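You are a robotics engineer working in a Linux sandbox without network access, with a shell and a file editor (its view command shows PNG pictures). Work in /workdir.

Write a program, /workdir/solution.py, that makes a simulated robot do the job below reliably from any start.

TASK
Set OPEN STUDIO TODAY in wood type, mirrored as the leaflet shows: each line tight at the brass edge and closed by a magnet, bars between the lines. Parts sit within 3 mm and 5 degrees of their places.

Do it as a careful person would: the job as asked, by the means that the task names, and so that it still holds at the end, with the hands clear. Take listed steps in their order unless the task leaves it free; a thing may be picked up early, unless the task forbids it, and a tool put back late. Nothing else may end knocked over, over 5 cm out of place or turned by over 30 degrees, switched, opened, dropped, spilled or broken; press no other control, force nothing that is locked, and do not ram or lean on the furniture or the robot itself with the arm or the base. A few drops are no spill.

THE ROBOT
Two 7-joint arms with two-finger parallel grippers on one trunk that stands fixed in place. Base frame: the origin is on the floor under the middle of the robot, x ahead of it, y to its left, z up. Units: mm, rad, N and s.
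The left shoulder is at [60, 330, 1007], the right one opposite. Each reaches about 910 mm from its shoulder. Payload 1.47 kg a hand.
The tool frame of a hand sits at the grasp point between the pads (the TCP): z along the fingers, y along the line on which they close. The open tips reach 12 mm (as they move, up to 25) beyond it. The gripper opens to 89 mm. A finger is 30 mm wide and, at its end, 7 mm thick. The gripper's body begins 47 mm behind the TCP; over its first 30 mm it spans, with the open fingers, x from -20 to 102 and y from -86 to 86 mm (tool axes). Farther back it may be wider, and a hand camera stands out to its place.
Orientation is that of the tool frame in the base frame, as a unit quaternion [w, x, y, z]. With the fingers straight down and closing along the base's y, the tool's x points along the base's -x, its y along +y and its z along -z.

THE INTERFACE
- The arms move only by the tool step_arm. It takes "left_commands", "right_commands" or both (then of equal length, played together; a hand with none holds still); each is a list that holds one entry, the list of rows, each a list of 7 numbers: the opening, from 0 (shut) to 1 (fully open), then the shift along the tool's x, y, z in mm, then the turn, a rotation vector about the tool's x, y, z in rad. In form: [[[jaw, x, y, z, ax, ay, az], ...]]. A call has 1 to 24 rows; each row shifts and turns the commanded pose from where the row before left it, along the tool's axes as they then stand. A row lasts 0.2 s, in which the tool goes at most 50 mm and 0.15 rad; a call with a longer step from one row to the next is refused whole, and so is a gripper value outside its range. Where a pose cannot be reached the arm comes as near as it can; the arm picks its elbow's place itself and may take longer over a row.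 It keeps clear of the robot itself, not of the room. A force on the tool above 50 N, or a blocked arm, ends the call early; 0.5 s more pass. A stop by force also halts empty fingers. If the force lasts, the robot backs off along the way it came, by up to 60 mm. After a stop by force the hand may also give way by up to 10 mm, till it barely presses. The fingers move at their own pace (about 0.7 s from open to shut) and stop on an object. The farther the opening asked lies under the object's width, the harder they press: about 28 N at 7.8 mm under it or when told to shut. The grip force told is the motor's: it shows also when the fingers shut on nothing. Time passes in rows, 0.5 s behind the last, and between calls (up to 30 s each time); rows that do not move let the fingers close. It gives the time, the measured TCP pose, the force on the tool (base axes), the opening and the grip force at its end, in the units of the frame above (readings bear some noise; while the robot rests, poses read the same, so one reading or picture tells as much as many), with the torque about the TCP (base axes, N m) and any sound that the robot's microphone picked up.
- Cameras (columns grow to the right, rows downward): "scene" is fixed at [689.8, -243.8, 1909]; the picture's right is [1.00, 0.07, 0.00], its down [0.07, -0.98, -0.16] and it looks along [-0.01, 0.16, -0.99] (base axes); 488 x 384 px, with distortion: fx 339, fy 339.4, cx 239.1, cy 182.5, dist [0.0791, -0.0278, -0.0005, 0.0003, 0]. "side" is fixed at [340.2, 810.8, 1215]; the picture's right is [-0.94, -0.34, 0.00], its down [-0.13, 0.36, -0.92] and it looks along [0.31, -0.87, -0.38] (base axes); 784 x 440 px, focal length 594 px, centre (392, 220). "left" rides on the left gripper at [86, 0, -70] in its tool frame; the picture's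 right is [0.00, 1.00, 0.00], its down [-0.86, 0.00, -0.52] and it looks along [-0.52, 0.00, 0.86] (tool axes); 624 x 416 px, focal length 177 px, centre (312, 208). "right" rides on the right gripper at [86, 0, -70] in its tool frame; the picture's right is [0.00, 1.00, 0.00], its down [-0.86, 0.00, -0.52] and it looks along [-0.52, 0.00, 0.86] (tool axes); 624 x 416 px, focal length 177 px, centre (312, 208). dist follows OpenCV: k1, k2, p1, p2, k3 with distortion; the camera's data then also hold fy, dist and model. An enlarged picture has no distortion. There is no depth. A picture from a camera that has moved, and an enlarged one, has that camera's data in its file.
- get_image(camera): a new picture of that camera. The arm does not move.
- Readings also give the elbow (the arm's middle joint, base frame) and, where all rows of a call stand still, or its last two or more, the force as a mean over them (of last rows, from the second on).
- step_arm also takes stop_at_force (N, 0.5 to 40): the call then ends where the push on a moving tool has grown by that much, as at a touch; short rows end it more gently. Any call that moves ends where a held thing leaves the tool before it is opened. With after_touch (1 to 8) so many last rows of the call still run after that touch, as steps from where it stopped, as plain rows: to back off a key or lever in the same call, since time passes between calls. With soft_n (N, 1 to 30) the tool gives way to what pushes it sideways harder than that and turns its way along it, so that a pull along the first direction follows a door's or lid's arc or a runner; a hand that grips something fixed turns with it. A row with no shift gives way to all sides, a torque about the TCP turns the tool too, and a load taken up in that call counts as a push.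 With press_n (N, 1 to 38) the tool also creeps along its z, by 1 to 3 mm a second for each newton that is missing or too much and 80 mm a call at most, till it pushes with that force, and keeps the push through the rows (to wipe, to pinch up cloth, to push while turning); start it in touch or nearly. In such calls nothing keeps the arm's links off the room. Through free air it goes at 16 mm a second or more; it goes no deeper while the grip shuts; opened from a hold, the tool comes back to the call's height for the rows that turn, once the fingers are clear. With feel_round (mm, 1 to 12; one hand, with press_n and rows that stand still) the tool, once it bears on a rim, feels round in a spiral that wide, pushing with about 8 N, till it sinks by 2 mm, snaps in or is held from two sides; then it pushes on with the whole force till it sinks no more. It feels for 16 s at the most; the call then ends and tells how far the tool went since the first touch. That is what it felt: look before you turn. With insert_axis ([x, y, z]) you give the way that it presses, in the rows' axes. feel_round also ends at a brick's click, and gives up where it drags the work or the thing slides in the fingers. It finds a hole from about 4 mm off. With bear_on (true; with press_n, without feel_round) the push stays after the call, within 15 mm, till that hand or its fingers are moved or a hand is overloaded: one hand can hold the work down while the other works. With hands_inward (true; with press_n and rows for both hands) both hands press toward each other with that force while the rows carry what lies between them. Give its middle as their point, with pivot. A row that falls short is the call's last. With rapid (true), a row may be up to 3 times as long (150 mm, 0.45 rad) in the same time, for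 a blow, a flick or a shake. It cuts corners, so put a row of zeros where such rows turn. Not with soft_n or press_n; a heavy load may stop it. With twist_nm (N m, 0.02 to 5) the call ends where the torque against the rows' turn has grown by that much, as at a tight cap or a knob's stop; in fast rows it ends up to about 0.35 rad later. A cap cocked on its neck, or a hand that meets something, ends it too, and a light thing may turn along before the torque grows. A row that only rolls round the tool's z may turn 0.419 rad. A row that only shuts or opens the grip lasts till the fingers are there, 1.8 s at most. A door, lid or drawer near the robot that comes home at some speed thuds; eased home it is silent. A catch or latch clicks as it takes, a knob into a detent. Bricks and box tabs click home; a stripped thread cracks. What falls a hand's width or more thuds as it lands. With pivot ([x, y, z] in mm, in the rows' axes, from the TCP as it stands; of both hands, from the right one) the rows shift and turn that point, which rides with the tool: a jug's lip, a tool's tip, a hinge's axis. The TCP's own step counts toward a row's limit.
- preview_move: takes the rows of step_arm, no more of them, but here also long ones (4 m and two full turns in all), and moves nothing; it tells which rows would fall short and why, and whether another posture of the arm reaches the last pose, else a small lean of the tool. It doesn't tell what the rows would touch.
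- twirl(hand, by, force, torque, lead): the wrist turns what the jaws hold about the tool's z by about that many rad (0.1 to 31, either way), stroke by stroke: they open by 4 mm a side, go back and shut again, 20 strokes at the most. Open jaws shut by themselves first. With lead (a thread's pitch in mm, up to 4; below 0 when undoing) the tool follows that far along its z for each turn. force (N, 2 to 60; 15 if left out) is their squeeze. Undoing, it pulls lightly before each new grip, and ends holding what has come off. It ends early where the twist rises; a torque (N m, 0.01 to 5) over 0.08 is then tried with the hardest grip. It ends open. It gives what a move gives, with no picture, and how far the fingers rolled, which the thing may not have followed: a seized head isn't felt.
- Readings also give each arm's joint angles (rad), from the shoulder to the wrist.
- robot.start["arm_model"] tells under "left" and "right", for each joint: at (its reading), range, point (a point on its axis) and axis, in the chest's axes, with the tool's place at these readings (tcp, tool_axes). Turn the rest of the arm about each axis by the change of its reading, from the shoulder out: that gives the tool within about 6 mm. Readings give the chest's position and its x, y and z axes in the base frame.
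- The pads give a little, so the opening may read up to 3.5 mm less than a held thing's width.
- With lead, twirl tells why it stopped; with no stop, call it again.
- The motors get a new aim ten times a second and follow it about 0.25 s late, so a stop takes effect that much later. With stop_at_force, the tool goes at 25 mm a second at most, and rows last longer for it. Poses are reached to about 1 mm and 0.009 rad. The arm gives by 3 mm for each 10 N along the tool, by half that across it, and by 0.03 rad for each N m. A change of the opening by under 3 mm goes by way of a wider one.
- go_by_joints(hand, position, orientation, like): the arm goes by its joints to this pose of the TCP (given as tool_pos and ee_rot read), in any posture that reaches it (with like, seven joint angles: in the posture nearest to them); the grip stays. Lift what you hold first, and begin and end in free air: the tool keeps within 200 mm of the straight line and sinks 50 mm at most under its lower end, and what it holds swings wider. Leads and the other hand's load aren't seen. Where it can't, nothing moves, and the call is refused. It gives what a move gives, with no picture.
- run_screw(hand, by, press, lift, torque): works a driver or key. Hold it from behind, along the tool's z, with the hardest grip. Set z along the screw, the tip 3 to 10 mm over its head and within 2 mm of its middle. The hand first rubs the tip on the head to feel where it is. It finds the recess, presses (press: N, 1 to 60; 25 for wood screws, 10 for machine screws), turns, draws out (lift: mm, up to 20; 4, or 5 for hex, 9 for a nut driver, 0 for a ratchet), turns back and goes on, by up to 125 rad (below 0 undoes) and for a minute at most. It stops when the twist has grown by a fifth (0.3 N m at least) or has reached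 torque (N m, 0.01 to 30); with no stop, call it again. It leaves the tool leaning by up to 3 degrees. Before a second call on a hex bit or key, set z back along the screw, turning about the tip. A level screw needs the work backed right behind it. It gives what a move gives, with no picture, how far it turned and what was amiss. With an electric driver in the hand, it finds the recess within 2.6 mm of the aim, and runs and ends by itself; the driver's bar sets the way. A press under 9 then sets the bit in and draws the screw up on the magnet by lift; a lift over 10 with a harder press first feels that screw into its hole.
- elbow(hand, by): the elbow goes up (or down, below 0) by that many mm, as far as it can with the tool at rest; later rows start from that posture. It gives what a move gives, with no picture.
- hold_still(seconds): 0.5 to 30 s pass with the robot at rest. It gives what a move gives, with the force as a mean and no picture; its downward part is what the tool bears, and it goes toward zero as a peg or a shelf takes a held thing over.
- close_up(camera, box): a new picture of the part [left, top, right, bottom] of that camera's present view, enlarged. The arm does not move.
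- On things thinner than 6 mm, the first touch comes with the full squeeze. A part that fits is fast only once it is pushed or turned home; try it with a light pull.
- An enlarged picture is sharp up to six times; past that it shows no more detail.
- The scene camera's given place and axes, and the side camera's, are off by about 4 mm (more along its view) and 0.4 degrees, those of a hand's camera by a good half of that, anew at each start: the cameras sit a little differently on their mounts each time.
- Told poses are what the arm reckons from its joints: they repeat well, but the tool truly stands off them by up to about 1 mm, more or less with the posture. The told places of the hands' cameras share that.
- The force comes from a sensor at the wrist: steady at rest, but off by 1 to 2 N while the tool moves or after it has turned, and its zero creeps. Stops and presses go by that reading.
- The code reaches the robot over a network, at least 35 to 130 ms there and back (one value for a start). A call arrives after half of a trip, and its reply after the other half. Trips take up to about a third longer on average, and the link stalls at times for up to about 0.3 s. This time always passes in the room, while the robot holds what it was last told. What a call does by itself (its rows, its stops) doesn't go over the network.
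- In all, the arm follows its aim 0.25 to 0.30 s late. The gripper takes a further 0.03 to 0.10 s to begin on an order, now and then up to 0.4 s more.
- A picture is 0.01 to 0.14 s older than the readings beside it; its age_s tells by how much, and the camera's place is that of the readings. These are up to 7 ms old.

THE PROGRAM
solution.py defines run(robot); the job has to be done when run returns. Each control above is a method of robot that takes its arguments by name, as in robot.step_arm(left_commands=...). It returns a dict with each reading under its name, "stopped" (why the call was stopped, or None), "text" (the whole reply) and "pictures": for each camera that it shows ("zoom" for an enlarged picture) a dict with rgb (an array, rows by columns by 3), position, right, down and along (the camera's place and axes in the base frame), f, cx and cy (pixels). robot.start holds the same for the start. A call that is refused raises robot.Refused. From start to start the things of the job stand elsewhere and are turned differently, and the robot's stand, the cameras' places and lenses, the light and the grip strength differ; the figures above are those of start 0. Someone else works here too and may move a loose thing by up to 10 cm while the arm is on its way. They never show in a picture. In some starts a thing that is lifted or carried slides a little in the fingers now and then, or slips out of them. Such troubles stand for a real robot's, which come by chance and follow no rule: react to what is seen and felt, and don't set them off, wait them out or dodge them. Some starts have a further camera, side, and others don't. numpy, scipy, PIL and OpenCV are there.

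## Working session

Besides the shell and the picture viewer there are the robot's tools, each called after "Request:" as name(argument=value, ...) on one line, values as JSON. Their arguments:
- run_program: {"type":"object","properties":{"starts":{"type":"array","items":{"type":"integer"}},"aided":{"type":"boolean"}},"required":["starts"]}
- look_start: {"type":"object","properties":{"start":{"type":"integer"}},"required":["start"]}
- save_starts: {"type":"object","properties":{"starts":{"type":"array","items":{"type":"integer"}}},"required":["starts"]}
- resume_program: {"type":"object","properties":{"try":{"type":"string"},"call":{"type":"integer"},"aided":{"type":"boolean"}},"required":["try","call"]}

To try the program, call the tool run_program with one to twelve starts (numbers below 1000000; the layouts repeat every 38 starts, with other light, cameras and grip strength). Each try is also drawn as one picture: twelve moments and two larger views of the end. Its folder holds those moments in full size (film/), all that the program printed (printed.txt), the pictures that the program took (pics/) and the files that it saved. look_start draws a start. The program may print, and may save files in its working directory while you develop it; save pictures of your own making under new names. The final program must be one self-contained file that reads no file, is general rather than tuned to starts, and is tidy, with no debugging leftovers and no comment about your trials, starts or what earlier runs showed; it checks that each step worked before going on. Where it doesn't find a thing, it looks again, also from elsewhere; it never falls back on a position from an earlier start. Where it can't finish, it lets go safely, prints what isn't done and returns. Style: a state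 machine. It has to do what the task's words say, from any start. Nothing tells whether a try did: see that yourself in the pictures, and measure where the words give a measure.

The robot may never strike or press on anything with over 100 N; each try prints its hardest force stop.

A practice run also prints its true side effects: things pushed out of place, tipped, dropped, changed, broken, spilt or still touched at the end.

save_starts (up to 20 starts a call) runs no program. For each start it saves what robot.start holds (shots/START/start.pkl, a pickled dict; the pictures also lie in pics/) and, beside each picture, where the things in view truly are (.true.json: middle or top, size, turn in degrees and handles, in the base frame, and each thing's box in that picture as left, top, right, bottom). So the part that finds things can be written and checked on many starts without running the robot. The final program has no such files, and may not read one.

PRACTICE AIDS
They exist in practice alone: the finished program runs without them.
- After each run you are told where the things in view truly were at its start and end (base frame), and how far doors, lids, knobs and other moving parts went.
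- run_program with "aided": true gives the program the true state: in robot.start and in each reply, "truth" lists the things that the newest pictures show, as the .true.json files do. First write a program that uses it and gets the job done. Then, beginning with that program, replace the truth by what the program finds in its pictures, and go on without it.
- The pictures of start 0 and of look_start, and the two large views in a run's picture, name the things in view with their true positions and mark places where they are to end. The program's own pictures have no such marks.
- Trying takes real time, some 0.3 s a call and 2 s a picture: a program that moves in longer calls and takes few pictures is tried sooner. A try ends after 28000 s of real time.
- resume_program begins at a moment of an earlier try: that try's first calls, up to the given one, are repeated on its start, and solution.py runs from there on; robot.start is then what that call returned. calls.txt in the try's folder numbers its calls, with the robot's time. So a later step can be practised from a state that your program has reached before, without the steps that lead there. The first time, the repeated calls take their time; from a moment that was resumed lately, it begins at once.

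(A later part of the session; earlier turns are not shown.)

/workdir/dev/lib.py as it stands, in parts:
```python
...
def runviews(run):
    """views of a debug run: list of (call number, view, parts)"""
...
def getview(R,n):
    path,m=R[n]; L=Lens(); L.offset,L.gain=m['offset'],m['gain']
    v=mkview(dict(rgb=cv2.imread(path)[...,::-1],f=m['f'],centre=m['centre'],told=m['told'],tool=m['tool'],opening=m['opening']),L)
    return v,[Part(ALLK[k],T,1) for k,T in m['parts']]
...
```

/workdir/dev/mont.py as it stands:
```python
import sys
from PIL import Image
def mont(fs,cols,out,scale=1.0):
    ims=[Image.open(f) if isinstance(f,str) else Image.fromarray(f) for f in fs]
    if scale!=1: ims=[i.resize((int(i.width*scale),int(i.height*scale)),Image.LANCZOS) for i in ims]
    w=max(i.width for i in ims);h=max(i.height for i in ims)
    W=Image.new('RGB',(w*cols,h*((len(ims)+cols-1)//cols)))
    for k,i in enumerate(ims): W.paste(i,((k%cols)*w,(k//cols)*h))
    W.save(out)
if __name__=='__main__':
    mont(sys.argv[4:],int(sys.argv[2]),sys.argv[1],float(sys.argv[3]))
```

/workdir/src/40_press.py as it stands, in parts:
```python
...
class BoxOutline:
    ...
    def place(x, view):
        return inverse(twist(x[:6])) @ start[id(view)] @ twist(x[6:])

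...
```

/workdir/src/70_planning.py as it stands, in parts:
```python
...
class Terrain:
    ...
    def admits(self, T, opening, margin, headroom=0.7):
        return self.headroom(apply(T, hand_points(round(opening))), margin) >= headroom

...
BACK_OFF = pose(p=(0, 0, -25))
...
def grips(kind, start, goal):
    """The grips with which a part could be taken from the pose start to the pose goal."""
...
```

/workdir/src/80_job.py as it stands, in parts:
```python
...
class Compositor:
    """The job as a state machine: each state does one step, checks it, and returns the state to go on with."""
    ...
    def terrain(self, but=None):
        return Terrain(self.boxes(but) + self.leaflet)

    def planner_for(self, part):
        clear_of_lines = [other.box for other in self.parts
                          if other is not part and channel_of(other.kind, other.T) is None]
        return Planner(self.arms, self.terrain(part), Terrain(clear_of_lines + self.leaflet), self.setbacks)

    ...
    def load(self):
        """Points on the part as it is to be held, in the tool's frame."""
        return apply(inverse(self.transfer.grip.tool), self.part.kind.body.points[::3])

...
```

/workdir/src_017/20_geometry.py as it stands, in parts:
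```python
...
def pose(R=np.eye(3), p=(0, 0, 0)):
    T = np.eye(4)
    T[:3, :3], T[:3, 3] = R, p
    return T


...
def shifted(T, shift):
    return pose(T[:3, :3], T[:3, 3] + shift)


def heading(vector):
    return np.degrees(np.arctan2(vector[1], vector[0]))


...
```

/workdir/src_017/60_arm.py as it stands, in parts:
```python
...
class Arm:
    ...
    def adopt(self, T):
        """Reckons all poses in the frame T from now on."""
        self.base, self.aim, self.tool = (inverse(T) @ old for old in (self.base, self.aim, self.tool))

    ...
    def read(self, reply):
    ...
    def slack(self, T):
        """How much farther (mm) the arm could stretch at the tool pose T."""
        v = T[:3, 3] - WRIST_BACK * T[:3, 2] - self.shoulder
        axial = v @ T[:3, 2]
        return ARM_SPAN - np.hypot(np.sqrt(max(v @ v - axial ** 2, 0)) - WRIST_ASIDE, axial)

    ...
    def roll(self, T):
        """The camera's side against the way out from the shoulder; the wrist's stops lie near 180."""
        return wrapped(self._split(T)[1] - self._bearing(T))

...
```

```bash
cd /workdir && cat src/30_views.py src/40_press.py; cut -c1-200 src/15_type.py | head -50
```

```text
# --------------------------------------------------------------------------- pictures

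class View:
    """A picture of a hand's camera, with the hand as it then stood."""

    def __init__(self, picture, arm):
        self.rgb = picture["rgb"].astype(np.float32)
        self.f = picture["f"]
        self.centre = np.array([picture["cx"], picture["cy"]]) - 0.5
        u, _, v = np.linalg.svd(np.c_[picture["right"], picture["down"], picture["along"]])
        self.told = arm.base @ pose(u @ v, picture["position"])
        self.tool, self.opening, self.lens = arm.tool, arm.opening, arm.lens
        self._smooth, self._masks = None, {}
        __import__("pickle").dump(dict(f=self.f, centre=self.centre, told=self.told, tool=self.tool, opening=self.opening, offset=self.lens.offset, gain=self.lens.gain, parts=[(p.kind.name, p.T) for p in JOB[0].parts]), open("views.pkl", "ab"))  # DBG

    @property
    def camera(self):
        return self.told @ self.lens.offset

    @property
    def smooth(self):
        """The picture without its grain and colour cast."""
        if self._smooth is None:
            self._smooth = cv2.GaussianBlur(self.rgb, (0, 0), 0.9) * self.lens.gain
        return self._smooth

    def pixels(self, seen):
        """Where points given in the camera's frame show."""
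        return seen[..., :2] / np.maximum(seen[..., 2:], 1.0) * self.f + self.centre

    def project(self, points):
        return self.pixels(apply(inverse(self.camera), points))

    def on_plane(self, pixels, z):
        """Where the rays through the pixels meet the level plane at height z."""
        flat = (np.asarray(pixels, float) - self.centre) / self.f
        ray = np.concatenate([flat, np.ones_like(flat[..., :1])], -1) @ self.camera[:3, :3].T
        eye = self.camera[:3, 3]
        return eye + ray * (z - eye[2]) / np.minimum(ray[..., 2:], -1e-3)

    def scale_at(self, point):
        """How many pixels a mm takes at a point."""
        return self.f / max((point - self.camera[:3, 3]) @ self.camera[:3, 2], 20.0)

    def contains(self, pixels, margin=3):
        size = np.array(self.rgb.shape[1::-1])
        return np.all((pixels >= margin) & (pixels < size - 1 - margin), -1)

    def plan(self, image, T, xs, ys):
        """The image as seen from above on the xy plane of T: rows along xs, columns along ys."""
        grid = np.stack(np.broadcast_arrays(xs[:, None], ys[None, :], 0.0), -1)
        u = self.project(apply(T, grid)).astype(np.float32)
        return cv2.remap(image, u[..., 0], u[..., 1], cv2.INTER_LINEAR)

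    def mask(self, material, shade=1.0):
        """The pixels that have a material's colour; with shade under 1, also in deep shadow."""
        if (material, shade) not in self._masks:
            self._masks[material, shade] = self._mask(material, shade)
        return self._masks[material, shade]

    def _mask(self, material, shade):
        r, g, b = np.moveaxis(self.smooth, -1, 0)
        warm = r - b
        hue = (g - b) / np.maximum(warm, 1)
        rich = warm / np.maximum(r, 1)
        if material == "red":
            return (r - g > 40 * shade) & (rich > 0.42 * shade ** 0.3) & (hue < 0.17)
        if material == "brown":
            return (warm > 18 * shade) & (rich > 0.36) & (hue >= 0.17) & (hue < 0.48)
        if material == "brass":
            return (warm > 40) & (rich > 0.62) & (hue > 0.6)
        if material == "paper":
            return (np.minimum(r, b) > 110) & (np.abs(rich) < 0.25)
        glaring = (self.rgb[..., 0] > 235) & (warm > 22) & (hue > 0.5)
        return (warm > 28 * shade) & (r > 58 * shade) & (rich > 0.3) & (hue >= 0.41 * shade ** 0.2) & (hue < 1.1) | glaring

    def finger_boxes(self):
        """The hand's own parts, as boxes that may hide things."""
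        return [(self.tool, low, high) for low, high in hand_boxes(self.opening)[:SEEN_HAND_BOXES]]


class Lens:
    """How a hand's camera truly sits and tints, against what is told."""

    def __init__(self):
        self.offset = np.eye(4)
        self.gain = np.ones(3, np.float32)


Edges = namedtuple("Edges", "points tangents inward")
Fit = namedtuple("Fit", "x support count")
FIT_STEPS = np.array([0.01] * 3 + [1e-4] * 3)


def edge_profiles(view, T, edges, tint, reach):
    """The edge strength across each model edge, out to reach mm on both sides."""
    seen = apply(T, edges.points)
    u = view.pixels(seen)
    tangent = view.pixels(seen + 0.1 * edges.tangents @ T[:3, :3].T) - u
    normal = tangent[:, ::-1] * [1, -1] / np.maximum(np.linalg.norm(tangent, axis=1), 1e-9)[:, None]
    scale = view.f / np.maximum(seen[:, 2], 1.0)
    if tint is not None:
        inward = view.pixels(seen + 0.1 * edges.inward @ T[:3, :3].T) - u
        normal *= np.where((normal * inward).sum(1) < 0, -1, 1)[:, None]
    half = int(np.clip(np.ceil(2 * reach * np.median(scale)), 4, 40))
    step = np.maximum(0.5, reach * scale / half)
    offsets = np.arange(-half - 1, half + 2) * step[:, None]
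    at = (u[:, None] + offsets[..., None] * normal[:, None]).astype(np.float32)
    colours = cv2.remap(view.smooth, at[..., 0], at[..., 1], cv2.INTER_LINEAR, borderMode=cv2.BORDER_REPLICATE)
    if tint is None:
        level = np.log(colours + 12)
        strength = np.linalg.norm(level[:, 2:] - level[:, :-2], axis=-1) * 100
    else:
        level = colours @ np.float32(tint)
        strength = np.maximum(level[:, 2:] - level[:, :-2], 0)
    return u, normal, scale, offsets[:, 1:-1], strength


def nearest_edges(offsets, strength, floor):
    """The offset of the best edge in each profile, and whether there is a clear one."""
    closeness = 1 - 0.5 * np.linspace(-1, 1, strength.shape[1]) ** 2
    peak = np.zeros_like(strength, bool)
    peak[:, 1:-1] = (strength[:, 1:-1] >= strength[:, :-2]) & (strength[:, 1:-1] > strength[:, 2:])
    best = np.clip(np.argmax(strength * peak * closeness, 1), 1, strength.shape[1] - 2)
    rows = np.arange(len(best))
    left, mid, right = (strength[rows, best + k] for k in (-1, 0, 1))
    fraction = np.clip(0.5 * (right - left) / np.maximum(2 * mid - left - right, 1e-6), -0.5, 0.5)
    offset = offsets[rows, best] + fraction * (offsets[:, 1] - offsets[:, 0])
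    return offset, peak[rows, best] & (mid > floor)


def fit_edges(model, views, place, spread, reaches, blockers=(), start=None):
    """Fits parameters x, of prior spread `spread`, so that the model's edges lie on the pictures' edges.

    place(x, view) gives the model's pose in the view's camera frame. Each entry of reaches is one
    round, and tells how far (mm) edges are sought in it. Parameters come in sixes, as for twist().
    """
    spread = np.asarray(spread, float)
    free = np.flatnonzero(spread)
    x = np.zeros(len(spread)) if start is None else np.array(start, float)
    steps = np.resize(FIT_STEPS, len(x))
    sets, support, count = [], 0.0, 0
    for turn_number, reach in enumerate(reaches):
        if turn_number % 3 == 0:
            sets = [visible_edges(model, view, place(x, view), blockers) for view in views]
        jacobians, residuals, found, close = [], [], [], []
        for view, edges in zip(views, sets):
            if len(edges.points) < 4:
                continue
            u, normal, scale, offsets, strength = edge_profiles(view, place(x, view), edges, model.tint, reach)
            offset, clear = nearest_edges(offsets, strength, model.edge_floor)
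            columns = []
            for i in free:
                nudged = x.copy()
                nudged[i] += steps[i]
                moved = view.pixels(apply(place(nudged, view), edges.points)) - u
                columns.append((moved * normal).sum(1) / scale / steps[i])
            jacobians.append(np.array(columns).T)
            residuals.append(offset / scale)
            found.append(clear)
            close.append(clear & (np.abs(offset) < np.maximum(0.45 * scale, 1.2)))
        if not residuals:
            return Fit(x, 0.0, 0)
        J, r, found = np.vstack(jacobians), np.concatenate(residuals), np.concatenate(found)
        support, count = float(np.concatenate(close).mean()), len(r)
        width = max(0.3 * reach, 0.12)
        prior = 1 / spread[free] ** 2
        change = np.zeros(len(free))
        for k in range(4):
            weight = found / (1 + ((r - J @ change) / (width * (3 if k == 0 else 1))) ** 2) / (4 * width ** 2)
            change = np.linalg.solve(J.T @ (J * weight[:, None]) + np.diag(prior),
                                     J.T @ (weight * r) - prior * x[free])
        x[free] += change
    return Fit(x, support, count)


def visible_edges(model, view, T, blockers):
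    """The model's edges that the view should show when the model has pose T in the camera's frame."""
    edges = model.edges(view, T, blockers)
    seen = apply(T, edges.points)
    keep = view.contains(view.pixels(seen)) & (seen[:, 2] > 20)
    keep &= ~hidden(view.camera[:3, 3], apply(view.camera, seen), view.finger_boxes() + list(blockers))
    return Edges(*(array[keep] for array in edges))


def fit_pose(model, views, T, spread, reaches, blockers=()):
    """Refines the pose T of a model; spread is along and about the model's own axes."""
    seen = {id(view): inverse(view.camera) @ T for view in views}
    fit = fit_edges(model, views, lambda x, view: seen[id(view)] @ twist(x), spread, reaches, blockers)
    return T @ twist(fit.x), fit


# --------------------------------------------------------------------------- the chase

def chase_boxes(T=np.eye(4), top=WALL_HEIGHT):
    (xi, yi), (xo, yo) = CHASE_INNER, CHASE_OUTER
    spans = [((xi, xo), (-yo, yo)), ((-xi, xi), (yi, yo))] + [(tooth, (-BRASS_Y, yi)) for tooth in TEETH]
    return [(T, (min(s * x0, s * x1), min(s * y0, s * y1), BED_Z), (max(s * x0, s * x1), max(s * y0, s * y1), top))
            for (x0, x1), (y0, y1) in spans for s in (1, -1)]


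def walls_near(point):
    return chase_boxes() if np.all(np.abs(point[:2]) < np.add(CHASE_OUTER, 50)) else []


class ChaseEdges:
    """Every crease of the chase, of whatever shade."""

    tint, edge_floor = None, 2.5

    def __init__(self):
        (xi, yi), (xo, yo), h, c, face = CHASE_INNER, CHASE_OUTER, WALL_HEIGHT, CHAMFER, -BRASS_Y
        lines = [((x, -88, z), (x, 88, z), 4) for x, z in ((xi, 0), (xi, h - c), (xi + c, h), (xo - c, h))]
        lines += [((-77, y, h), (77, y, h), 4) for y in (yi + c, yo - c)]
        for a, b in TEETH:
            lines += [((a + 2, y, z), (b - 2, y, z), 3) for y, z in ((face, 0), (face, h - c), (face + c, h))]
            for x, inward in ((a, 1), (b, -1)):
                if abs(x) < xi:
                    lines += [((x + inward * c, face + 1.5, h), (x + inward * c, yi - 0.5, h), 1.5),
                              ((x, face + 0.5, 0), (x, yi - 0.5, 0), 2), ((x, face, 1), (x, face, h - 2), 2)]
        points = [along(a, b, spacing) for a, b, spacing in lines]
        tangents = np.vstack([np.tile(np.subtract(b, a) / np.linalg.norm(np.subtract(b, a)), (len(p), 1))
                              for (a, b, _), p in zip(lines, points)])
        points = np.vstack(points)
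        self.points = np.vstack([points, points * [-1, -1, 1]])
        self.tangents = np.vstack([tangents, tangents * [-1, -1, 1]])
        self.solids = chase_boxes(top=WALL_HEIGHT - CHAMFER)

    def edges(self, view, T, _):
        keep = ~hidden(inverse(T)[:3, 3], self.points, self.solids)
        return Edges(self.points[keep], self.tangents[keep], self.tangents[keep])


class BrassEdges:
    """The outlines of the three brass pieces."""

    tint, edge_floor = (0.0, 1.0, -1.0), 4.0

    def __init__(self):
        self.pieces = [BoxOutline((a, -CHASE_INNER[1], 0), (b, BRASS_Y, WALL_HEIGHT - 0.3), 2.0) for a, b in TEETH]
        self.solids = chase_boxes(top=WALL_HEIGHT - CHAMFER)[:4]

    def edges(self, view, T, _):
        eye = inverse(T)[:3, 3]
        edges = Edges(*map(np.vstack, zip(*(piece.seen_from(eye) for piece in self.pieces))))
        keep = ~hidden(eye, edges.points, self.solids)
        return Edges(*(array[keep] for array in edges))


class BoxOutline:
    """Points on the twelve edges of a box, which may be rounded."""

    def __init__(self, low, high, spacing, end_spacing=None, rounding=0.0):
        self.corners, self.rounding = corners(low, high), rounding
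        middle, half = (np.add(low, high) / 2, np.subtract(high, low) / 2)
        rows = []
        for i, s, t in product(range(3), (1, -1), (1, -1)):
            axis, first, second = np.eye(3)[i], s * np.eye(3)[i - 1], t * np.eye(3)[i - 2]
            through, extent = middle + (first + second) * half, axis * (half - 0.7 - rounding)
            step = end_spacing if end_spacing and half[i] < half.max() else spacing
            rows += [(p, axis, first, second) for p in along(through - extent, through + extent, step)]
        self.points, self.tangents, self.first, self.second = np.moveaxis(np.array(rows), 1, 0)

    def seen_from(self, eye, without_base=False):
        """The outline of the faces that are turned to the eye, if need be without the base."""
        ray = eye - self.points
        faces = [((normal * ray).sum(1) > 0) & ~(without_base & (normal[:, 2] < 0)) for normal in (self.first, self.second)]
        rim = faces[0] != faces[1]
        inward, outward = -(self.first + self.second)[rim], np.cross(self.tangents[rim], ray[rim])
        outward /= -np.linalg.norm(outward, axis=1, keepdims=True) * np.sign((outward * inward).sum(1, keepdims=True))
        points = self.points[rim] + self.rounding * (inward + outward)
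        if without_base:
            base = inward[:, 2] > 0
            points[base], inward[base] = self.points[rim][base], Z
        return Edges(points, self.tangents[rim], inward)


CHASE, BRASS = ChaseEdges(), BrassEdges()
CHASE_CORNERS = corners((-CHASE_OUTER[0], -CHASE_OUTER[1], 0), (*CHASE_OUTER, WALL_HEIGHT))


def chase_guesses(view, z, count=3):
    """Poses at which the view shows three brass pieces in a row, with a bare floor beside them."""
    cell, reach = 2.0, 420.0
    middle = view.on_plane(np.array(view.rgb.shape[1::-1]) / 2, z)
    ticks = np.arange(-reach, reach, cell)
    brass = view.plan(view.mask("brass").astype(np.float32), pose(p=middle + 8 * Z), ticks, ticks)
    r, _, b = np.moveaxis(view.smooth, -1, 0)
    tinted = view.plan(((r - b > 30) | (r + b < 70)).astype(np.float32), pose(p=middle), ticks, ticks)
    near = np.arange(-110.0, 111.0, cell)
    grid = np.stack(np.broadcast_arrays(near[:, None], near[None, :], 0.0), -1)
    guesses = []
    for yaw in range(0, 360, 4):
        x, y, _ = np.moveaxis(np.abs(grid @ turn(Z, yaw)), -1, 0)
        piece = (y < 4.5) & ((x < 20) | (x > 38.5) & (x < 79))
        around = (y < 14) & (x < 92) & ~piece
        score = cv2.filter2D(brass, -1, np.float32(piece / piece.sum() - around / around.sum()))
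        i, j = np.unravel_index(score.argmax(), score.shape)
        T = pose(turn(Z, yaw), middle + [ticks[i], ticks[j], 0]) @ pose(p=(0, 4 - BRASS_Y, 0))
        floor = apply(T, along((0, -70, 0), (0, 80, 0), 4)[:, None] + along((-65, 0, 0), (65, 0, 0), 8)) - middle
        cells = np.clip(((floor[..., :2] + reach) / cell).astype(int), 0, len(ticks) - 1)
        guesses.append((score[i, j] - tinted[cells[..., 0], cells[..., 1]].mean(), T))
    guesses.sort(key=lambda guess: -guess[0])
    chosen = []
    for score, T in guesses:
        if score > 0.1 and all(distance(T, other) > 40 for other in chosen):
            chosen.append(T)
    return chosen[:count]


def fit_chase_coarsely(view, T):
    """The chase's level pose in a view, from a guess that may be some mm and degrees off."""
    T, _ = fit_pose(BRASS, [view], T, (15, 15, 0, 0, 0, 0.1), (9, 6, 4))
    T, _ = fit_pose(CHASE, [view], T, (3, 3, 6, 0, 0, 0.03), (4, 3, 2, 1.5))
    return fit_pose(CHASE, [view], T, (3, 3, 6, 0, 0, 0.02), (2, 1.5, 1, 0.7, 0.5))


def fit_chase_closely(views, blockers):
    """The chase's pose where it should be at the origin. Its ends have like edges side by side, so each is tried."""
    guesses = [pose(p=shift * Y) for shift in (0, -2.5, 2.5, -5, 5)] + [fit_chase_coarsely(views[0], np.eye(4))[0]]
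    fits = [fit_pose(CHASE, views, T, (1.5, 1.5, 0.7, 0, 0, 0.004), (1.5, 1.0, 0.7, 0.6, 0.5), blockers) for T in guesses]
    return max(fits, key=lambda fit: fit[1].support - 0.015 * min(np.linalg.norm(fit[0][:3, 3]), 10))


def calibrate_lens(views, T):
    """Sets the lens's offset from views of the chase at several rolls; gives the chase's pose and the fit."""
    lens = views[0].lens
    start = {id(view): inverse(view.camera) @ T for view in views}

    def place(x, view):
        return inverse(twist(x[:6])) @ start[id(view)] @ twist(x[6:])

    spread = (3, 3, 3, 0.005, 0.005, 0.005, 10, 10, 3, 0, 0, 0.05)
    fit = fit_edges(BRASS, views, place, spread, (8, 6, 4, 3, 2, 1.5))
    fit = fit_edges(CHASE, views, place, spread, (2, 1.5, 1, 0.8, 0.6, 0.5, 0.5), start=fit.x)
    lens.offset = lens.offset @ twist(fit.x[:6])
    return T @ twist(fit.x[6:]), fit


def balance_white(views, T):
    """Sets the lens's gain so that the chase's floor shows grey."""
    floor = apply(T, along((-60, 0, 0), (60, 0, 0), 10)[:, None] + along((0, -70, 0), (0, 70, 0), 10)).reshape(-1, 3)
    samples = []
    for view in views:
        u = view.project(floor)
        u = u[view.contains(u) & ~hidden(view.camera[:3, 3], floor, view.finger_boxes())].astype(int)
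        samples.append(view.rgb[u[:, 1], u[:, 0]])
    shade = np.median(np.vstack(samples), 0)
    views[0].lens.gain = np.float32(shade.mean() / shade)

# The type: each block's width and the outlines of its raised, mirrored letter as x, y, x, y, ...
RELIEF, UNDERSIZE = 3.0, 0.2
TYPE = {
    "O": (26,
          (-2, 18.3, -5.9, 17.5, -8.8, 15.5, -10.7, 12.3, -11.4, 7.8, -11.4, -7.7, -10.6, -12.3, -8.6, -15.3, -5.8,
           -17.3, -2, -18.3, 2, -18.3, 5.8, -17.4, 8.7, -15.4, 10.7, -12.3, 11.4, -7.8, 11.4, 7.7, 10.6, 12.3, 8.7,
           15.4, 5.9, 17.4, 2, 18.3),
          (1.3, 14.1, 3.2, 13, 4.2, 10.1, 4.1, -10, 3.2, -13, 1.2, -14.1, -1.3, -14.1, -3.2, -13.2, -4.1, -10.2, -4.2,
           10.1, -3.2, 13, -1.2, 14.1)),
    "P": (23,
          (9.9, 18.4, 1, 18.3, -3, 17.7, -6.5, 15.9, -8.9, 12.8, -9.9, 8.5, -9.8, 2.4, -8, -2.8, -4.9, -5.6, -1, -6.8,
           3.4, -7.2, 3.5, -18.3, 9.9, -18.2),
          (3.5, -3.1, -0.1, -2.7, -2.4, -0.6, -3.2, 3.3, -3.2, 10, -2.1, 13, 0, 14.2, 3.4, 14.4)),
    "E": (20,
          (-8.4, 13.9, 1.8, 14, 1.8, 3, -6.2, 3, -6.2, -1.4, 1.8, -1.4, 1.8, -14, -8.4, -14, -8.4, -18.4, 8.5, -18.3,
           8.4, 18.4, -8.4, 18.3)),
    "N": (28,
          (-12.3, -18.4, -6.3, -18.3, 6.4, 5.5, 5.7, -4.1, 5.7, -18.2, 12.4, -18.2, 12.3, 18.3, 6.3, 18.3, -6.1, -5.8,
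           -5.6, 2.9, -5.5, 18.3, -12.3, 18.3)),
    "S": (22,
          (-3.9, 6.5, -3.7, 10.7, -2.6, 13.2, -0.5, 14.2, 2.1, 13.8, 3.5, 11.9, 3.2, 9.2, 1.3, 6.4, -6.1, -2.4, -8.7,
           -6.3, -9.4, -10.5, -8.4, -14.4, -5.7, -17, -2, -18.3, 2.3, -18.3, 6.2, -17.1, 8.5, -14.6, 9.4, -11.2, 8.8,
           -6.6, 4.3, -6.5, 3.9, -11.4, 2.4, -13.6, 0, -14.2, -2.5, -13.5, -3.4, -11.3, -2.9, -8.5, -0.9, -5.5, 5.7,
           2, 8.4, 5.9, 9.3, 10.5, 8, 14.7, 5.2, 17.3, 1.6, 18.4, -2.6, 18.3, -5.8, 17.1, -8, 14.9, -9.1, 11.4, -8.4,
           6.5)),
    "T": (21,
          (-8.9, 14, -2.8, 14, -2.8, -18.4, 2.9, -18.3, 2.9, 14, 8.9, 14.1, 8.9, 18.4, -8.9, 18.3)),
    "U": (27,
          (4.4, 18.4, 4.4, -9.6, 3.6, -12.8, 1.3, -14, -1.3, -14, -3.5, -12.8, -4.4, -9.6, -4.4, 18.3, -11.8, 18.4,
           -11.9, -8.1, -11, -12.7, -8.6, -15.8, -5.4, -17.6, -1.8, -18.3, 1.8, -18.2, 5.4, -17.6, 8.7, -15.9, 11,
           -12.8, 11.9, -8.1, 11.8, 18.4)),
    "D": (25,
          (10.9, 18.3, 1, 18.3, -3.3, 17.7, -7, 15.9, -9.7, 12.5, -10.8, 7.1, -10.8, -7.1, -9.8, -12.5, -7.1, -16.1,
           -3.3, -17.8, 1, -18.3, 10.9, -18.3),
          (4.1, -14.2, 0.3, -14, -2.4, -12.9, -3.7, -9, -3.6, 9.1, -2.4, 12.8, 0.3, 14.1, 4, 14.1)),
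    "I": (13,
          (-3.9, -18.5, 3.9, -18.5, 3.9, 18.5, -3.9, 18.5)),
    "A": (29,
          (-12.9, -18.4, -5.8, -18.3, -4.4, -11.8, 4.4, -11.8, 5.7, -18.3, 12.8, -18.3, 4, 18.4, -4, 18.2),
          (0, 10.9, 3.6, -7.5, -3.7, -7.8)),
    "Y": (24,
          (-2.9, -5.3, -2.9, -18.3, 2.9, -18.3, 2.9, -5.5, 10.3, 18.4, 4.6, 18.4, 0, 0.3, -4.7, 18.4, -10.3, 18.4)),
}
```

```bash
cd /workdir && cat dev/t2.py; cat dev/lib.py; cat dev/build.sh; cat dev/lg.sh; cat dev/v1.py; cat dev/ed.py; ls runs shots | head -80
```

```text
exec(open('dev/lib.py').read())
import json,time,types
from env import centre
log=print
class R: pass
for s in list(range(0,38)):
    st=pickle.load(open(f'shots/{s}/start.pkl','rb')); r=R(); r.start=st
    C=Compositor(r); c=centre(s)
    th={}
    for cam in ('scene','side','left','right'):
        f=f'shots/{s}/pics/000_{cam}.true.json'
        if os.path.exists(f):
            for t in json.load(open(f))['things']: th[(t['name'],tuple(t['centre']))]=t
    c=np.array([round((c[0]-27)/50)*50+27,round((c[1]+5)/50)*50-5,762.])
    for a in C.arms: a.adopt(pose(p=c))
    C.leaflet=[(np.eye(4),(118+b,26,-12),(130+b,454,-12+min(1.5*(b+10),260))) for b in range(0,200,10)]
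    for t in th.values():
        n=t['name']; k=BAR if 'bar' in n else MAGNET if 'magnet' in n else LETTERS[n.split()[1].upper()]
        if t['tilt']>3: continue
        p=np.array(t['centre'])-c; p[2]=ground(p)+k.high[2]
        C.parts.append(Part(k,pose(turn(Z,t['yaw']+(90 if k is BAR else 0)),p),1))
    out=[]; t0=time.time()
    for slot in C.slots:
        cand=[p for p in C.loose_parts() if p.kind is slot.kind]
        if not cand:
            C.parts.append(Part(slot.kind,slot.T,1)); continue
        pl=[(C.planner_for(p).to_slot(p,C.entries(slot)),p) for p in cand]
        pl=[x for x in pl if x[0]]
        if not pl: out.append(slot.kind.name+':NONE'); cand[0].T=slot.T; continue
        tr,p=min(pl,key=lambda x:x[0].cost)
        lean=round(np.degrees(np.arccos(min(1,-(p.T@tr.grip.tool)[2,2]))))
        out.append(f"{slot.kind.name[:3]}{tr.arm.side[0]}{lean or ''}{'' if in_chase(tr.goal[:3,3]) else '*'}")
        p.T=slot.T
    print(s,c[:2],' '.join(out),round(time.time()-t0,1),'start z',st['left_tool_pos'][2],st['right_tool_pos'][2])
import glob,pickle,sys,os
sys.path.insert(0,'/workdir/dev')
for f in sorted(glob.glob('/workdir/src/*.py')): exec(compile(open(f).read(),f,'exec'))
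from mont import mont
def mkview(d,lens):
    v=View.__new__(View); v.__dict__.update(d); v.rgb=np.asarray(d['rgb'],np.float32); v.lens=lens; v._smooth=None; v._masks={}; return v
def overlay(v,model,T,blockers=(),im=None,col=(0,255,0)):
    im=v.rgb.astype(np.uint8).copy() if im is None else im
    e=visible_edges(model,v,inverse(v.camera)@T,blockers)
    for u in v.project(apply(T,e.points)): cv2.circle(im,(int(u[0]*16),int(u[1]*16)),14,col,-1,cv2.LINE_AA,4)
    return im
np.set_printoptions(suppress=True,linewidth=170,precision=3)
def load_collect(path):
    D=pickle.load(open(path,'rb')); L={'left':Lens(),'right':Lens()}; TT={}
    for side in L:
        V=[mkview(e[2],L[side]) for e in D['log'] if e[0]=='cal' and e[1]==side]
        T=D['T'].copy(); T[2,3]=762
        balance_white(V,T)
        T,fit=calibrate_lens(V,T); TT[side]=T
        print(side,fit.x[:3],fit.x[3:6]*1000,T[:3,3],heading(T[:3,0]).round(3),round(fit.support,2),fit.count,L[side].gain)
        for v in V:
            T2,f=fit_pose(CHASE,[v],T,(2,2,2,0,0,.01),(1,.7,.5)); print('   ',f.x[:3],np.degrees(f.x[5]).round(3),round(f.support,2))
    return D,L,TT
import json
def picview(path,opening=89,lens=None,base=np.eye(4)):
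    j=json.load(open(path.replace('.png','.json'))); j['rgb']=cv2.imread(path)[...,::-1]
    class A: pass
    a=A(); a.base=base; a.opening=opening; a.lens=lens or Lens(); a.tool=np.eye(4)
    v=View.__new__(View); v.rgb=j['rgb'].astype(np.float32); v.f=j['f']; v.centre=np.array([j['cx'],j['cy']])-.5
    u,_,w=np.linalg.svd(np.c_[j['right'],j['down'],j['along']]); v.told=base@pose(u@w,j['position'])
    v.tool=v.told@inverse(CAMERA_IN_TOOL); v.opening=opening; v.lens=a.lens; v._smooth=None; v._masks={}
    return v
def runviews(run):
    """views of a debug run: list of (call number, view, parts)"""
    run=glob.glob(f'/workdir/runs/{run:03d}_*')[0] if isinstance(run,int) else run
    fs=sorted((f for f in glob.glob(run+'/pics/*.png') if not os.path.basename(f).startswith('000')),key=lambda f:int(os.path.basename(f).split('_')[0]))
    out={}
    with open(run+'/views.pkl','rb') as f:
        nums=[int(l.split()[0]) for l in open(run+'/calls.txt') if l.split()[-1] in('close_up','get_image')]
        for num,path in zip(nums[-len(fs):],fs):
            try: m=pickle.load(f)
            except EOFError: break
            out[num]=(path,m)
    return out
ALLK={k.name:k for ks in KINDS.values() for k in ks}
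def getview(R,n):
    path,m=R[n]; L=Lens(); L.offset,L.gain=m['offset'],m['gain']
    v=mkview(dict(rgb=cv2.imread(path)[...,::-1],f=m['f'],centre=m['centre'],told=m['told'],tool=m['tool'],opening=m['opening']),L)
    return v,[Part(ALLK[k],T,1) for k,T in m['parts']]
def near(parts,p): return [q.box for q in parts if q is not p and np.linalg.norm(q.place-p.place)<45+p.kind.high.max()+q.kind.high.max()]
def diag(v,kind,T,others=(),gamma=.7):
    im=(255*(v.rgb/255)**gamma).astype(np.uint8).copy(); Tc=inverse(v.camera)@T
    e=visible_edges(kind,v,Tc,others)
    u,n,sc,off,st=edge_profiles(v,Tc,e,kind.tint,0.7); o,clear=nearest_edges(off,st,kind.edge_floor)
    close=clear&(np.abs(o)<np.maximum(.45*sc,1.2))
    for a,c,k in zip(u,close,clear): cv2.circle(im,(int(a[0]*16),int(a[1]*16)),22,(0,255,0) if c else (255,255,0) if k else (255,0,255),-1,cv2.LINE_AA,4)
    return im
#!/bin/bash
# build.sh [final]
cd /workdir
if [ "$1" = final ]; then cat src/*.py | grep -v '# DBG$' | cat -s | python -c "
import sys,re
s=sys.stdin.read()
s=re.sub(r'\n\n(?=(def |class |@|# -----))',r'\n\n\n',s)
s=re.sub(r'(# -----[^\n]*)\n\n\n',r'\1\n\n',s)
sys.stdout.write(s)" > solution.py
else cat src/*.py > solution.py; fi
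python -c "import ast;ast.parse(open('solution.py').read())" && wc -l solution.py
#!/bin/bash
# lg.sh RUN from to
awk -v a=$2 -v b=$3 '$1>=a && $1<=b' /workdir/runs/$1/log.txt | grep -v "  above\|  anchor\|measured.*True\|  shut\|  lowered.*False\|  pushed" | cut -d' ' -f1,3- | sed 's/  */ /g' | cut -c1-${W:-130}
exec(open('dev/lib.py').read())
R=runviews("/workdir/runs/"+sys.argv[1]); ims=[]
ns=[]
for w in sys.argv[2].split(','):
    if '-' in w: a,b=map(int,w.split('-')); ns+=[n for n in R if a<=n<=b and ('zoom' in R[n][0] or os.environ.get('ALL'))]
    else: ns.append(min(R,key=lambda n:abs(n-int(w)+.1)))
for n in ns[:12]:
    v,parts=getview(R,n); im=v.rgb.astype(np.uint8).copy()
    cv2.putText(im,str(n),(5,30),0,1,(0,255,0),2)
    ims.append(cv2.resize(im,None,fx=float(os.environ.get('S',.7)),fy=float(os.environ.get('S',.7)),interpolation=cv2.INTER_AREA))
print(ns)
mont(ims,int(os.environ.get('C',4)),'pics/a.png')
import glob
def sub(a,b):
    fs=[f for f in glob.glob('/workdir/src/*.py') if a in open(f).read()]
    assert len(fs)==1,(a,fs)
    s=open(fs[0]).read(); assert s.count(a)==1,(a,s.count(a)); open(fs[0],'w').write(s.replace(a,b))
def between(a,b,new):
    fs=[f for f in glob.glob('/workdir/src/*.py') if a in open(f).read()]
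    assert len(fs)==1,(a,fs)
    s=open(fs[0]).read(); assert s.count(a)==1,(a,s.count(a)); i=s.index(a); j=s.index(b,i+len(a)) if b else len(s); open(fs[0],'w').write(s[:i]+new+s[j:])
runs:
002_start1
004_start2
005_start2
006_start11
007_start11
008_start8
009_start10
010_start31
011_start8
012_start8
013_start8
014_start8
015_start0
015_start31
015_start8
016_start0
017_start14
017_start17
017_start24
017_start27
017_start30
017_start36
018_start12
018_start16
018_start2
018_start20
018_start28
018_start29
018_start33
018_start35
018_start7
018_start9

shots:
0
1
10
11
12
13
14
15
16
17
18
19
2
20
21
22
23
24
25
26
27
28
29
3
30
31
32
33
34
35
36
37
4
5
6
7
8
9
```

```bash
cd /workdir && for s in 12 29 33 28; do echo == $s; grep -E "leaflet|no plan|survey:" runs/018_start$s/log.txt | cut -c1-200 | head -6; done; python3 -c "
import json
d=json.load(open('shots/12/pics/'+sorted(__import__('os').listdir('shots/12/pics'))[0].split('.')[0]+'.true.json'))
print(d)" 2>&1 | cut -c1-1500; ls shots/12 shots/12/pics
```

```text
== 12
43  128 leaflet ((np.float64(120.0), np.float64(32.0), -12.0), (np.float64(132.0), np.float64(492.0), 3.0))
93  279 survey: ['A', 'D', 'D', 'E', 'I', 'N', 'O', 'O', 'O', 'S', 'T', 'T', 'U', 'Y', 'bar', 'bar', 'magnet', 'magnet', 'magnet']
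204  612 survey: ['A', 'D', 'D', 'E', 'I', 'N', 'O', 'O', 'P', 'S', 'T', 'T', 'U', 'U', 'Y', 'bar', 'bar', 'magnet', 'magnet', 'magnet']
726 1818 no plan for O at (175, -29)
737 1837 no plan for O at (175, -29)
748 1854 no plan for O at (175, -29)
== 29
46  146 leaflet ((np.float64(120.0), np.float64(32.0), -12.0), (np.float64(132.0), np.float64(492.0), 3.0))
81  220 survey: ['A', 'D', 'D', 'E', 'I', 'N', 'O', 'O', 'O', 'P', 'S', 'T', 'U', 'Y', 'bar', 'bar', 'magnet', 'magnet', 'magnet']
1180 2653 no plan for T at (173, -11)
1193 2679 no plan for T at (172, -11)
1203 2696 no plan for T at (172, -11)
1214 2713 no plan for T at (172, -10)
== 33
45  144 leaflet ((np.float64(120.0), np.float64(32.0), -12.0), (np.float64(132.0), np.float64(490.0), 3.0))
80  220 survey: ['A', 'D', 'D', 'E', 'I', 'N', 'O', 'O', 'O', 'P', 'S', 'T', 'U', 'Y', 'bar', 'bar', 'magnet', 'magnet', 'magnet']
902 2074 no plan for T at (171, -4)
912 2097 no plan for T at (172, -4)
922 2113 no plan for T at (172, -4)
932 2128 no plan for T at (171, -4)
== 28
44  129 leaflet ((np.float64(116.0), np.float64(32.0), -12.0), (np.float64(128.0), np.float64(502.0), 3.0))
77  199 survey: ['A', 'D', 'D', 'E', 'I', 'N', 'O', 'O', 'O', 'P', 'S', 'T', 'U', 'Y', 'bar', 'bar', 'magnet', 'magnet', 'magnet']
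140  347 no plan for bar at (-0, 117)
149  362 no plan for bar at (-6, 118)
158  380 no plan for bar at (-6, 118)
167  397 no plan for bar at (-6, 118)
{'time_s': 0.0, 'things': [{'name': 'spacing bar', 'centre': [627.0, -102.0, 764.0], 'size': [199.0, 18.0, 12.0], 'yaw': 0.0, 'tilt': 0, 'foot_top_z': [758.0, 770.0], 'box': [26, 185, 104, 261]}, {'name': 'spacing bar', 'centre': [627.0, 192.0, 764.0], 'size': [199.0, 18.0, 12.0], 'yaw': 0.0, 'tilt': 0, 'foot_top_z': [758.0, 770.0], 'box': [182, 185, 219, 261]}, {'name': 'letter o block', 'centre': [594.0, 437.0, 762.0], 'size': [26.0, 40.0, 23.0], 'yaw': -174.0, 'tilt': 0, 'foot_top_z': [750.0, 773.0], 'box': [305, 205, 325, 222]}, {'name': 'letter p block', 'centre': [637.0, -394.0, 762.0], 'size': [23.0, 40.0, 23.0], 'yaw': 141.0, 'tilt': 0, 'foot_top_z': [750.0, 773.0]}, {'name': 'letter e block', 'centre': [525.0, 278.0, 770.0], 'size': [20.0, 40.0, 23.0], 'yaw': 88.0, 'tilt': 0, 'foot_top_z': [758.0, 781.0], 'box': [222, 174, 240, 198]}, {'name': 'letter n block', 'centre': [598.0, -225.0, 770.0], 'size': [28.0, 40.0, 23.0], 'yaw': 165.0, 'tilt': 0, 'foot_top_z': [758.0, 781.0], 'box': [0, 210, 20, 228]}, {'name': 'red block magnet', 'centre': [702.0, 383.0, 769.0], 'size': [24.0, 36.0, 22.0], 'yaw': -178.0, 'tilt': 0, 'foot_top_z': [758.0, 780.0], 'box': [284, 246, 300, 260]}, {'name': 'letter s block', 'centre': [549.0, -365.0, 762.0], 'size': [22.0, 40.0, 23.0], 'yaw': -84.0, 'tilt': 0, 'foot_top_z': [750.0, 773.0]}, {'name': 'letter t block', 'centre': [620.0, 336.0, 770.0], 'size': [21.0, 40.0, 23.0], 'yaw': 105.0, 'tilt': 0, 'foot_top_z': [758.0, 781.0], 'box': [2
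shots/12:
pics
start.pkl

shots/12/pics:
000_left.json
000_left.png
000_left.true.json
000_right.json
000_right.png
000_right.true.json
000_scene.json
000_scene.png
000_scene.true.json
000_side.json
000_side.png
000_side.true.json
```

```bash
cd /workdir && cat > dev/t9.py <<'EOF'
exec(open('dev/lib.py').read())
log=print
class Rb: pass
def job(run,s,call,cxy,leaf):
    st=pickle.load(open(f'shots/{s}/start.pkl','rb')); r=Rb(); r.start=st
    C=Compositor(r)
    for a in C.arms: a.adopt(pose(p=(*cxy,762.)))
    R=runviews('/workdir/runs/'+run); n=min(R,key=lambda n:abs(n-call))
    v,C.parts=getview(R,n)
    C.leaflet=[(np.eye(4),(leaf+b,32,-12),(leaf+12+b,492,-12+min(1.5*(b+10),260))) for b in range(0,200,10)]
    return C
if __name__=='__main__':
  for run,s,call,cxy,xy in (('018_start12',12,736,(627,45),(175,-29)),('018_start29',29,1192,(677,-105),(172,-11)),('018_start33',33,911,(677,-155),(172,-4))):
    C=job(run,s,call,cxy,120)
    R=runviews('/workdir/runs/'+run)
    for n in sorted(R):
        if n>call-30 and n<call+30:
            ps=[p for p in getview(R,n)[1] if np.linalg.norm(p.place[:2]-xy)<8]
            if ps: part=ps[0]
    C.parts=[p for p in C.parts if np.linalg.norm(p.place[:2]-xy)>8]+[part]
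    print(s,part,heading(part.T[:3,0]),[str(p) for p in C.parts if np.linalg.norm(p.place-part.place)<120])
    pl=C.planner_for(part)
    for g in grips(part.kind,part.T,shifted(part.T,-400*Y)):
        tool=part.T@g.tool
        if g.cost>4 : continue
        sl=[round(min(a.slack(tool),a.slack(shifted(tool@BACK_OFF,30*Z)))) for a in C.arms]; ro=[round(a.roll(tool)) for a in C.arms]
        if max(sl)>-15: print('  ',tool[:3,2].round(2),tool[:3,0].round(2),g.width,round(g.cost,1),sl,ro,pl.terrain.admits(tool,g.width+5,1))
EOF
python dev/t9.py
```

```text
12 O at (175, -29) 85.05969414764724 ['P at (59, -55)', 'N at (59, -9)', 'E at (59, -33)', 'O at (175, -29)']
   [ 0.76 -0.07 -0.64] [-0.64  0.06 -0.77] 26.0 4.0 [45, 70] [141, -156] False
   [ 0.64 -0.06 -0.77] [-0.76  0.07 -0.64] 26.0 2.6 [29, 54] [143, -157] False
   [ 0.64 -0.06 -0.77] [-0.76  0.07 -0.64] 26.0 3.6 [30, 54] [143, -158] False
   [ 0.5  -0.04 -0.87] [-0.86  0.07 -0.5 ] 26.0 1.4 [7, 30] [145, -159] False
   [ 0.5  -0.04 -0.87] [-0.86  0.07 -0.5 ] 26.0 2.4 [5, 28] [145, -159] False
   [ 0.34 -0.03 -0.94] [-0.94  0.08 -0.34] 26.0 0.6 [-21, -1] [147, -160] False
   [ 0.34 -0.03 -0.94] [-0.94  0.08 -0.34] 26.0 1.6 [-24, -4] [147, -160] False
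   [ 0.34 -0.03 -0.94] [-0.94  0.08 -0.34] 26.0 3.6 [-26, -7] [147, -160] False
   [ 0.34 -0.03 -0.94] [ 0.94 -0.08  0.34] 26.0 0.6 [-21, -1] [-33, 20] False
   [ 0.34 -0.03 -0.94] [ 0.94 -0.08  0.34] 26.0 1.6 [-24, -4] [-33, 20] False
   [ 0.34 -0.03 -0.94] [ 0.94 -0.08  0.34] 26.0 3.6 [-26, -7] [-33, 20] False
   [ 0.5  -0.04 -0.87] [ 0.86 -0.07  0.5 ] 26.0 1.4 [7, 30] [-35, 21] False
   [ 0.5  -0.04 -0.87] [ 0.86 -0.07  0.5 ] 26.0 2.4 [5, 28] [-35, 21] False
   [ 0.64 -0.06 -0.77] [ 0.76 -0.07  0.64] 26.0 2.6 [29, 54] [-37, 23] False
   [ 0.64 -0.06 -0.77] [ 0.76 -0.07  0.64] 26.0 3.6 [30, 54] [-37, 22] False
   [ 0.76 -0.07 -0.64] [ 0.64 -0.06  0.77] 26.0 4.0 [45, 70] [-39, 24] False
29 T at (173, -11) -87.38747301522055 ['E at (58, -34)', 'magnet at (58, 16)', 'N at (59, -10)', 'T at (173, -11)']
   [ 0.34  0.02 -0.94] [0.94 0.04 0.34] 21.0 0.6 [-11, -111] [-14, 35] False
   [ 0.34  0.02 -0.94] [0.94 0.04 0.34] 21.0 1.6 [-14, -114] [-14, 35] False
   [ 0.5   0.02 -0.87] [0.87 0.04 0.5 ] 21.0 1.4 [21, -83] [-15, 37] False
   [ 0.5   0.02 -0.87] [0.87 0.04 0.5 ] 21.0 2.4 [18, -85] [-15, 37] False
   [ 0.64  0.03 -0.77] [0.77 0.03 0.64] 21.0 2.6 [45, -61] [-16, 39] False
   [ 0.64  0.03 -0.77] [0.77 0.03 0.64] 21.0 3.6 [45, -61] [-16, 39] False
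   [ 0.77  0.03 -0.64] [0.64 0.03 0.77] 21.0 4.0 [61, -45] [-16, 40] False
   [ 0.77  0.03 -0.64] [-0.64 -0.03 -0.77] 21.0 4.0 [61, -45] [164, -140] False
   [ 0.64  0.03 -0.77] [-0.77 -0.03 -0.64] 21.0 2.6 [45, -61] [164, -141] False
   [ 0.64  0.03 -0.77] [-0.77 -0.03 -0.64] 21.0 3.6 [45, -61] [164, -141] False
   [ 0.5   0.02 -0.87] [-0.87 -0.04 -0.5 ] 21.0 1.4 [21, -83] [165, -143] False
   [ 0.5   0.02 -0.87] [-0.87 -0.04 -0.5 ] 21.0 2.4 [18, -85] [165, -143] False
   [ 0.34  0.02 -0.94] [-0.94 -0.04 -0.34] 21.0 0.6 [-11, -111] [166, -145] False
   [ 0.34  0.02 -0.94] [-0.94 -0.04 -0.34] 21.0 1.6 [-14, -114] [166, -145] False
33 T at (171, -4) -112.78037659721058 ['N at (59, -10)', 'E at (59, -33)', 'magnet at (59, 16)', 'T at (171, -4)']
   [ 0.32 -0.13 -0.94] [ 0.87 -0.36  0.34] 21.0 0.6 [-13, -120] [-39, 10] False
   [ 0.46 -0.19 -0.87] [ 0.8  -0.34  0.5 ] 21.0 1.4 [14, -87] [-41, 11] False
   [ 0.46 -0.19 -0.87] [ 0.8  -0.34  0.5 ] 21.0 2.4 [12, -90] [-41, 10] False
   [ 0.59 -0.25 -0.77] [ 0.71 -0.3   0.64] 21.0 2.6 [34, -62] [-43, 11] False
   [ 0.59 -0.25 -0.77] [ 0.71 -0.3   0.64] 21.0 3.6 [35, -62] [-43, 11] False
   [ 0.71 -0.3  -0.64] [ 0.59 -0.25  0.77] 21.0 4.0 [50, -46] [-45, 11] False
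   [ 0.25  0.59 -0.77] [0.3  0.71 0.64] 40.0 2.6 [-5, -250] [66, 109] False
   [ 0.25  0.59 -0.77] [0.3  0.71 0.64] 40.0 3.6 [-4, -250] [66, 109] False
   [ 0.3   0.71 -0.64] [0.25 0.59 0.77] 40.0 4.0 [4, -263] [68, 110] True
   [ 0.71 -0.3  -0.64] [-0.59  0.25 -0.77] 21.0 4.0 [50, -46] [135, -169] False
   [ 0.59 -0.25 -0.77] [-0.71  0.3  -0.64] 21.0 2.6 [34, -62] [137, -169] False
   [ 0.59 -0.25 -0.77] [-0.71  0.3  -0.64] 21.0 3.6 [35, -62] [137, -169] False
   [ 0.46 -0.19 -0.87] [-0.8   0.34 -0.5 ] 21.0 1.4 [14, -87] [139, -169] False
   [ 0.46 -0.19 -0.87] [-0.8   0.34 -0.5 ] 21.0 2.4 [12, -90] [139, -170] False
   [ 0.32 -0.13 -0.94] [-0.87  0.36 -0.34] 21.0 0.6 [-13, -120] [141, -170] False
   [ 0.3   0.71 -0.64] [-0.25 -0.59 -0.77] 40.0 4.0 [4, -263] [-112, -70] False
   [ 0.25  0.59 -0.77] [-0.3  -0.71 -0.64] 40.0 2.6 [-5, -250] [-114, -71] False
   [ 0.25  0.59 -0.77] [-0.3  -0.71 -0.64] 40.0 3.6 [-4, -250] [-114, -71] False
```

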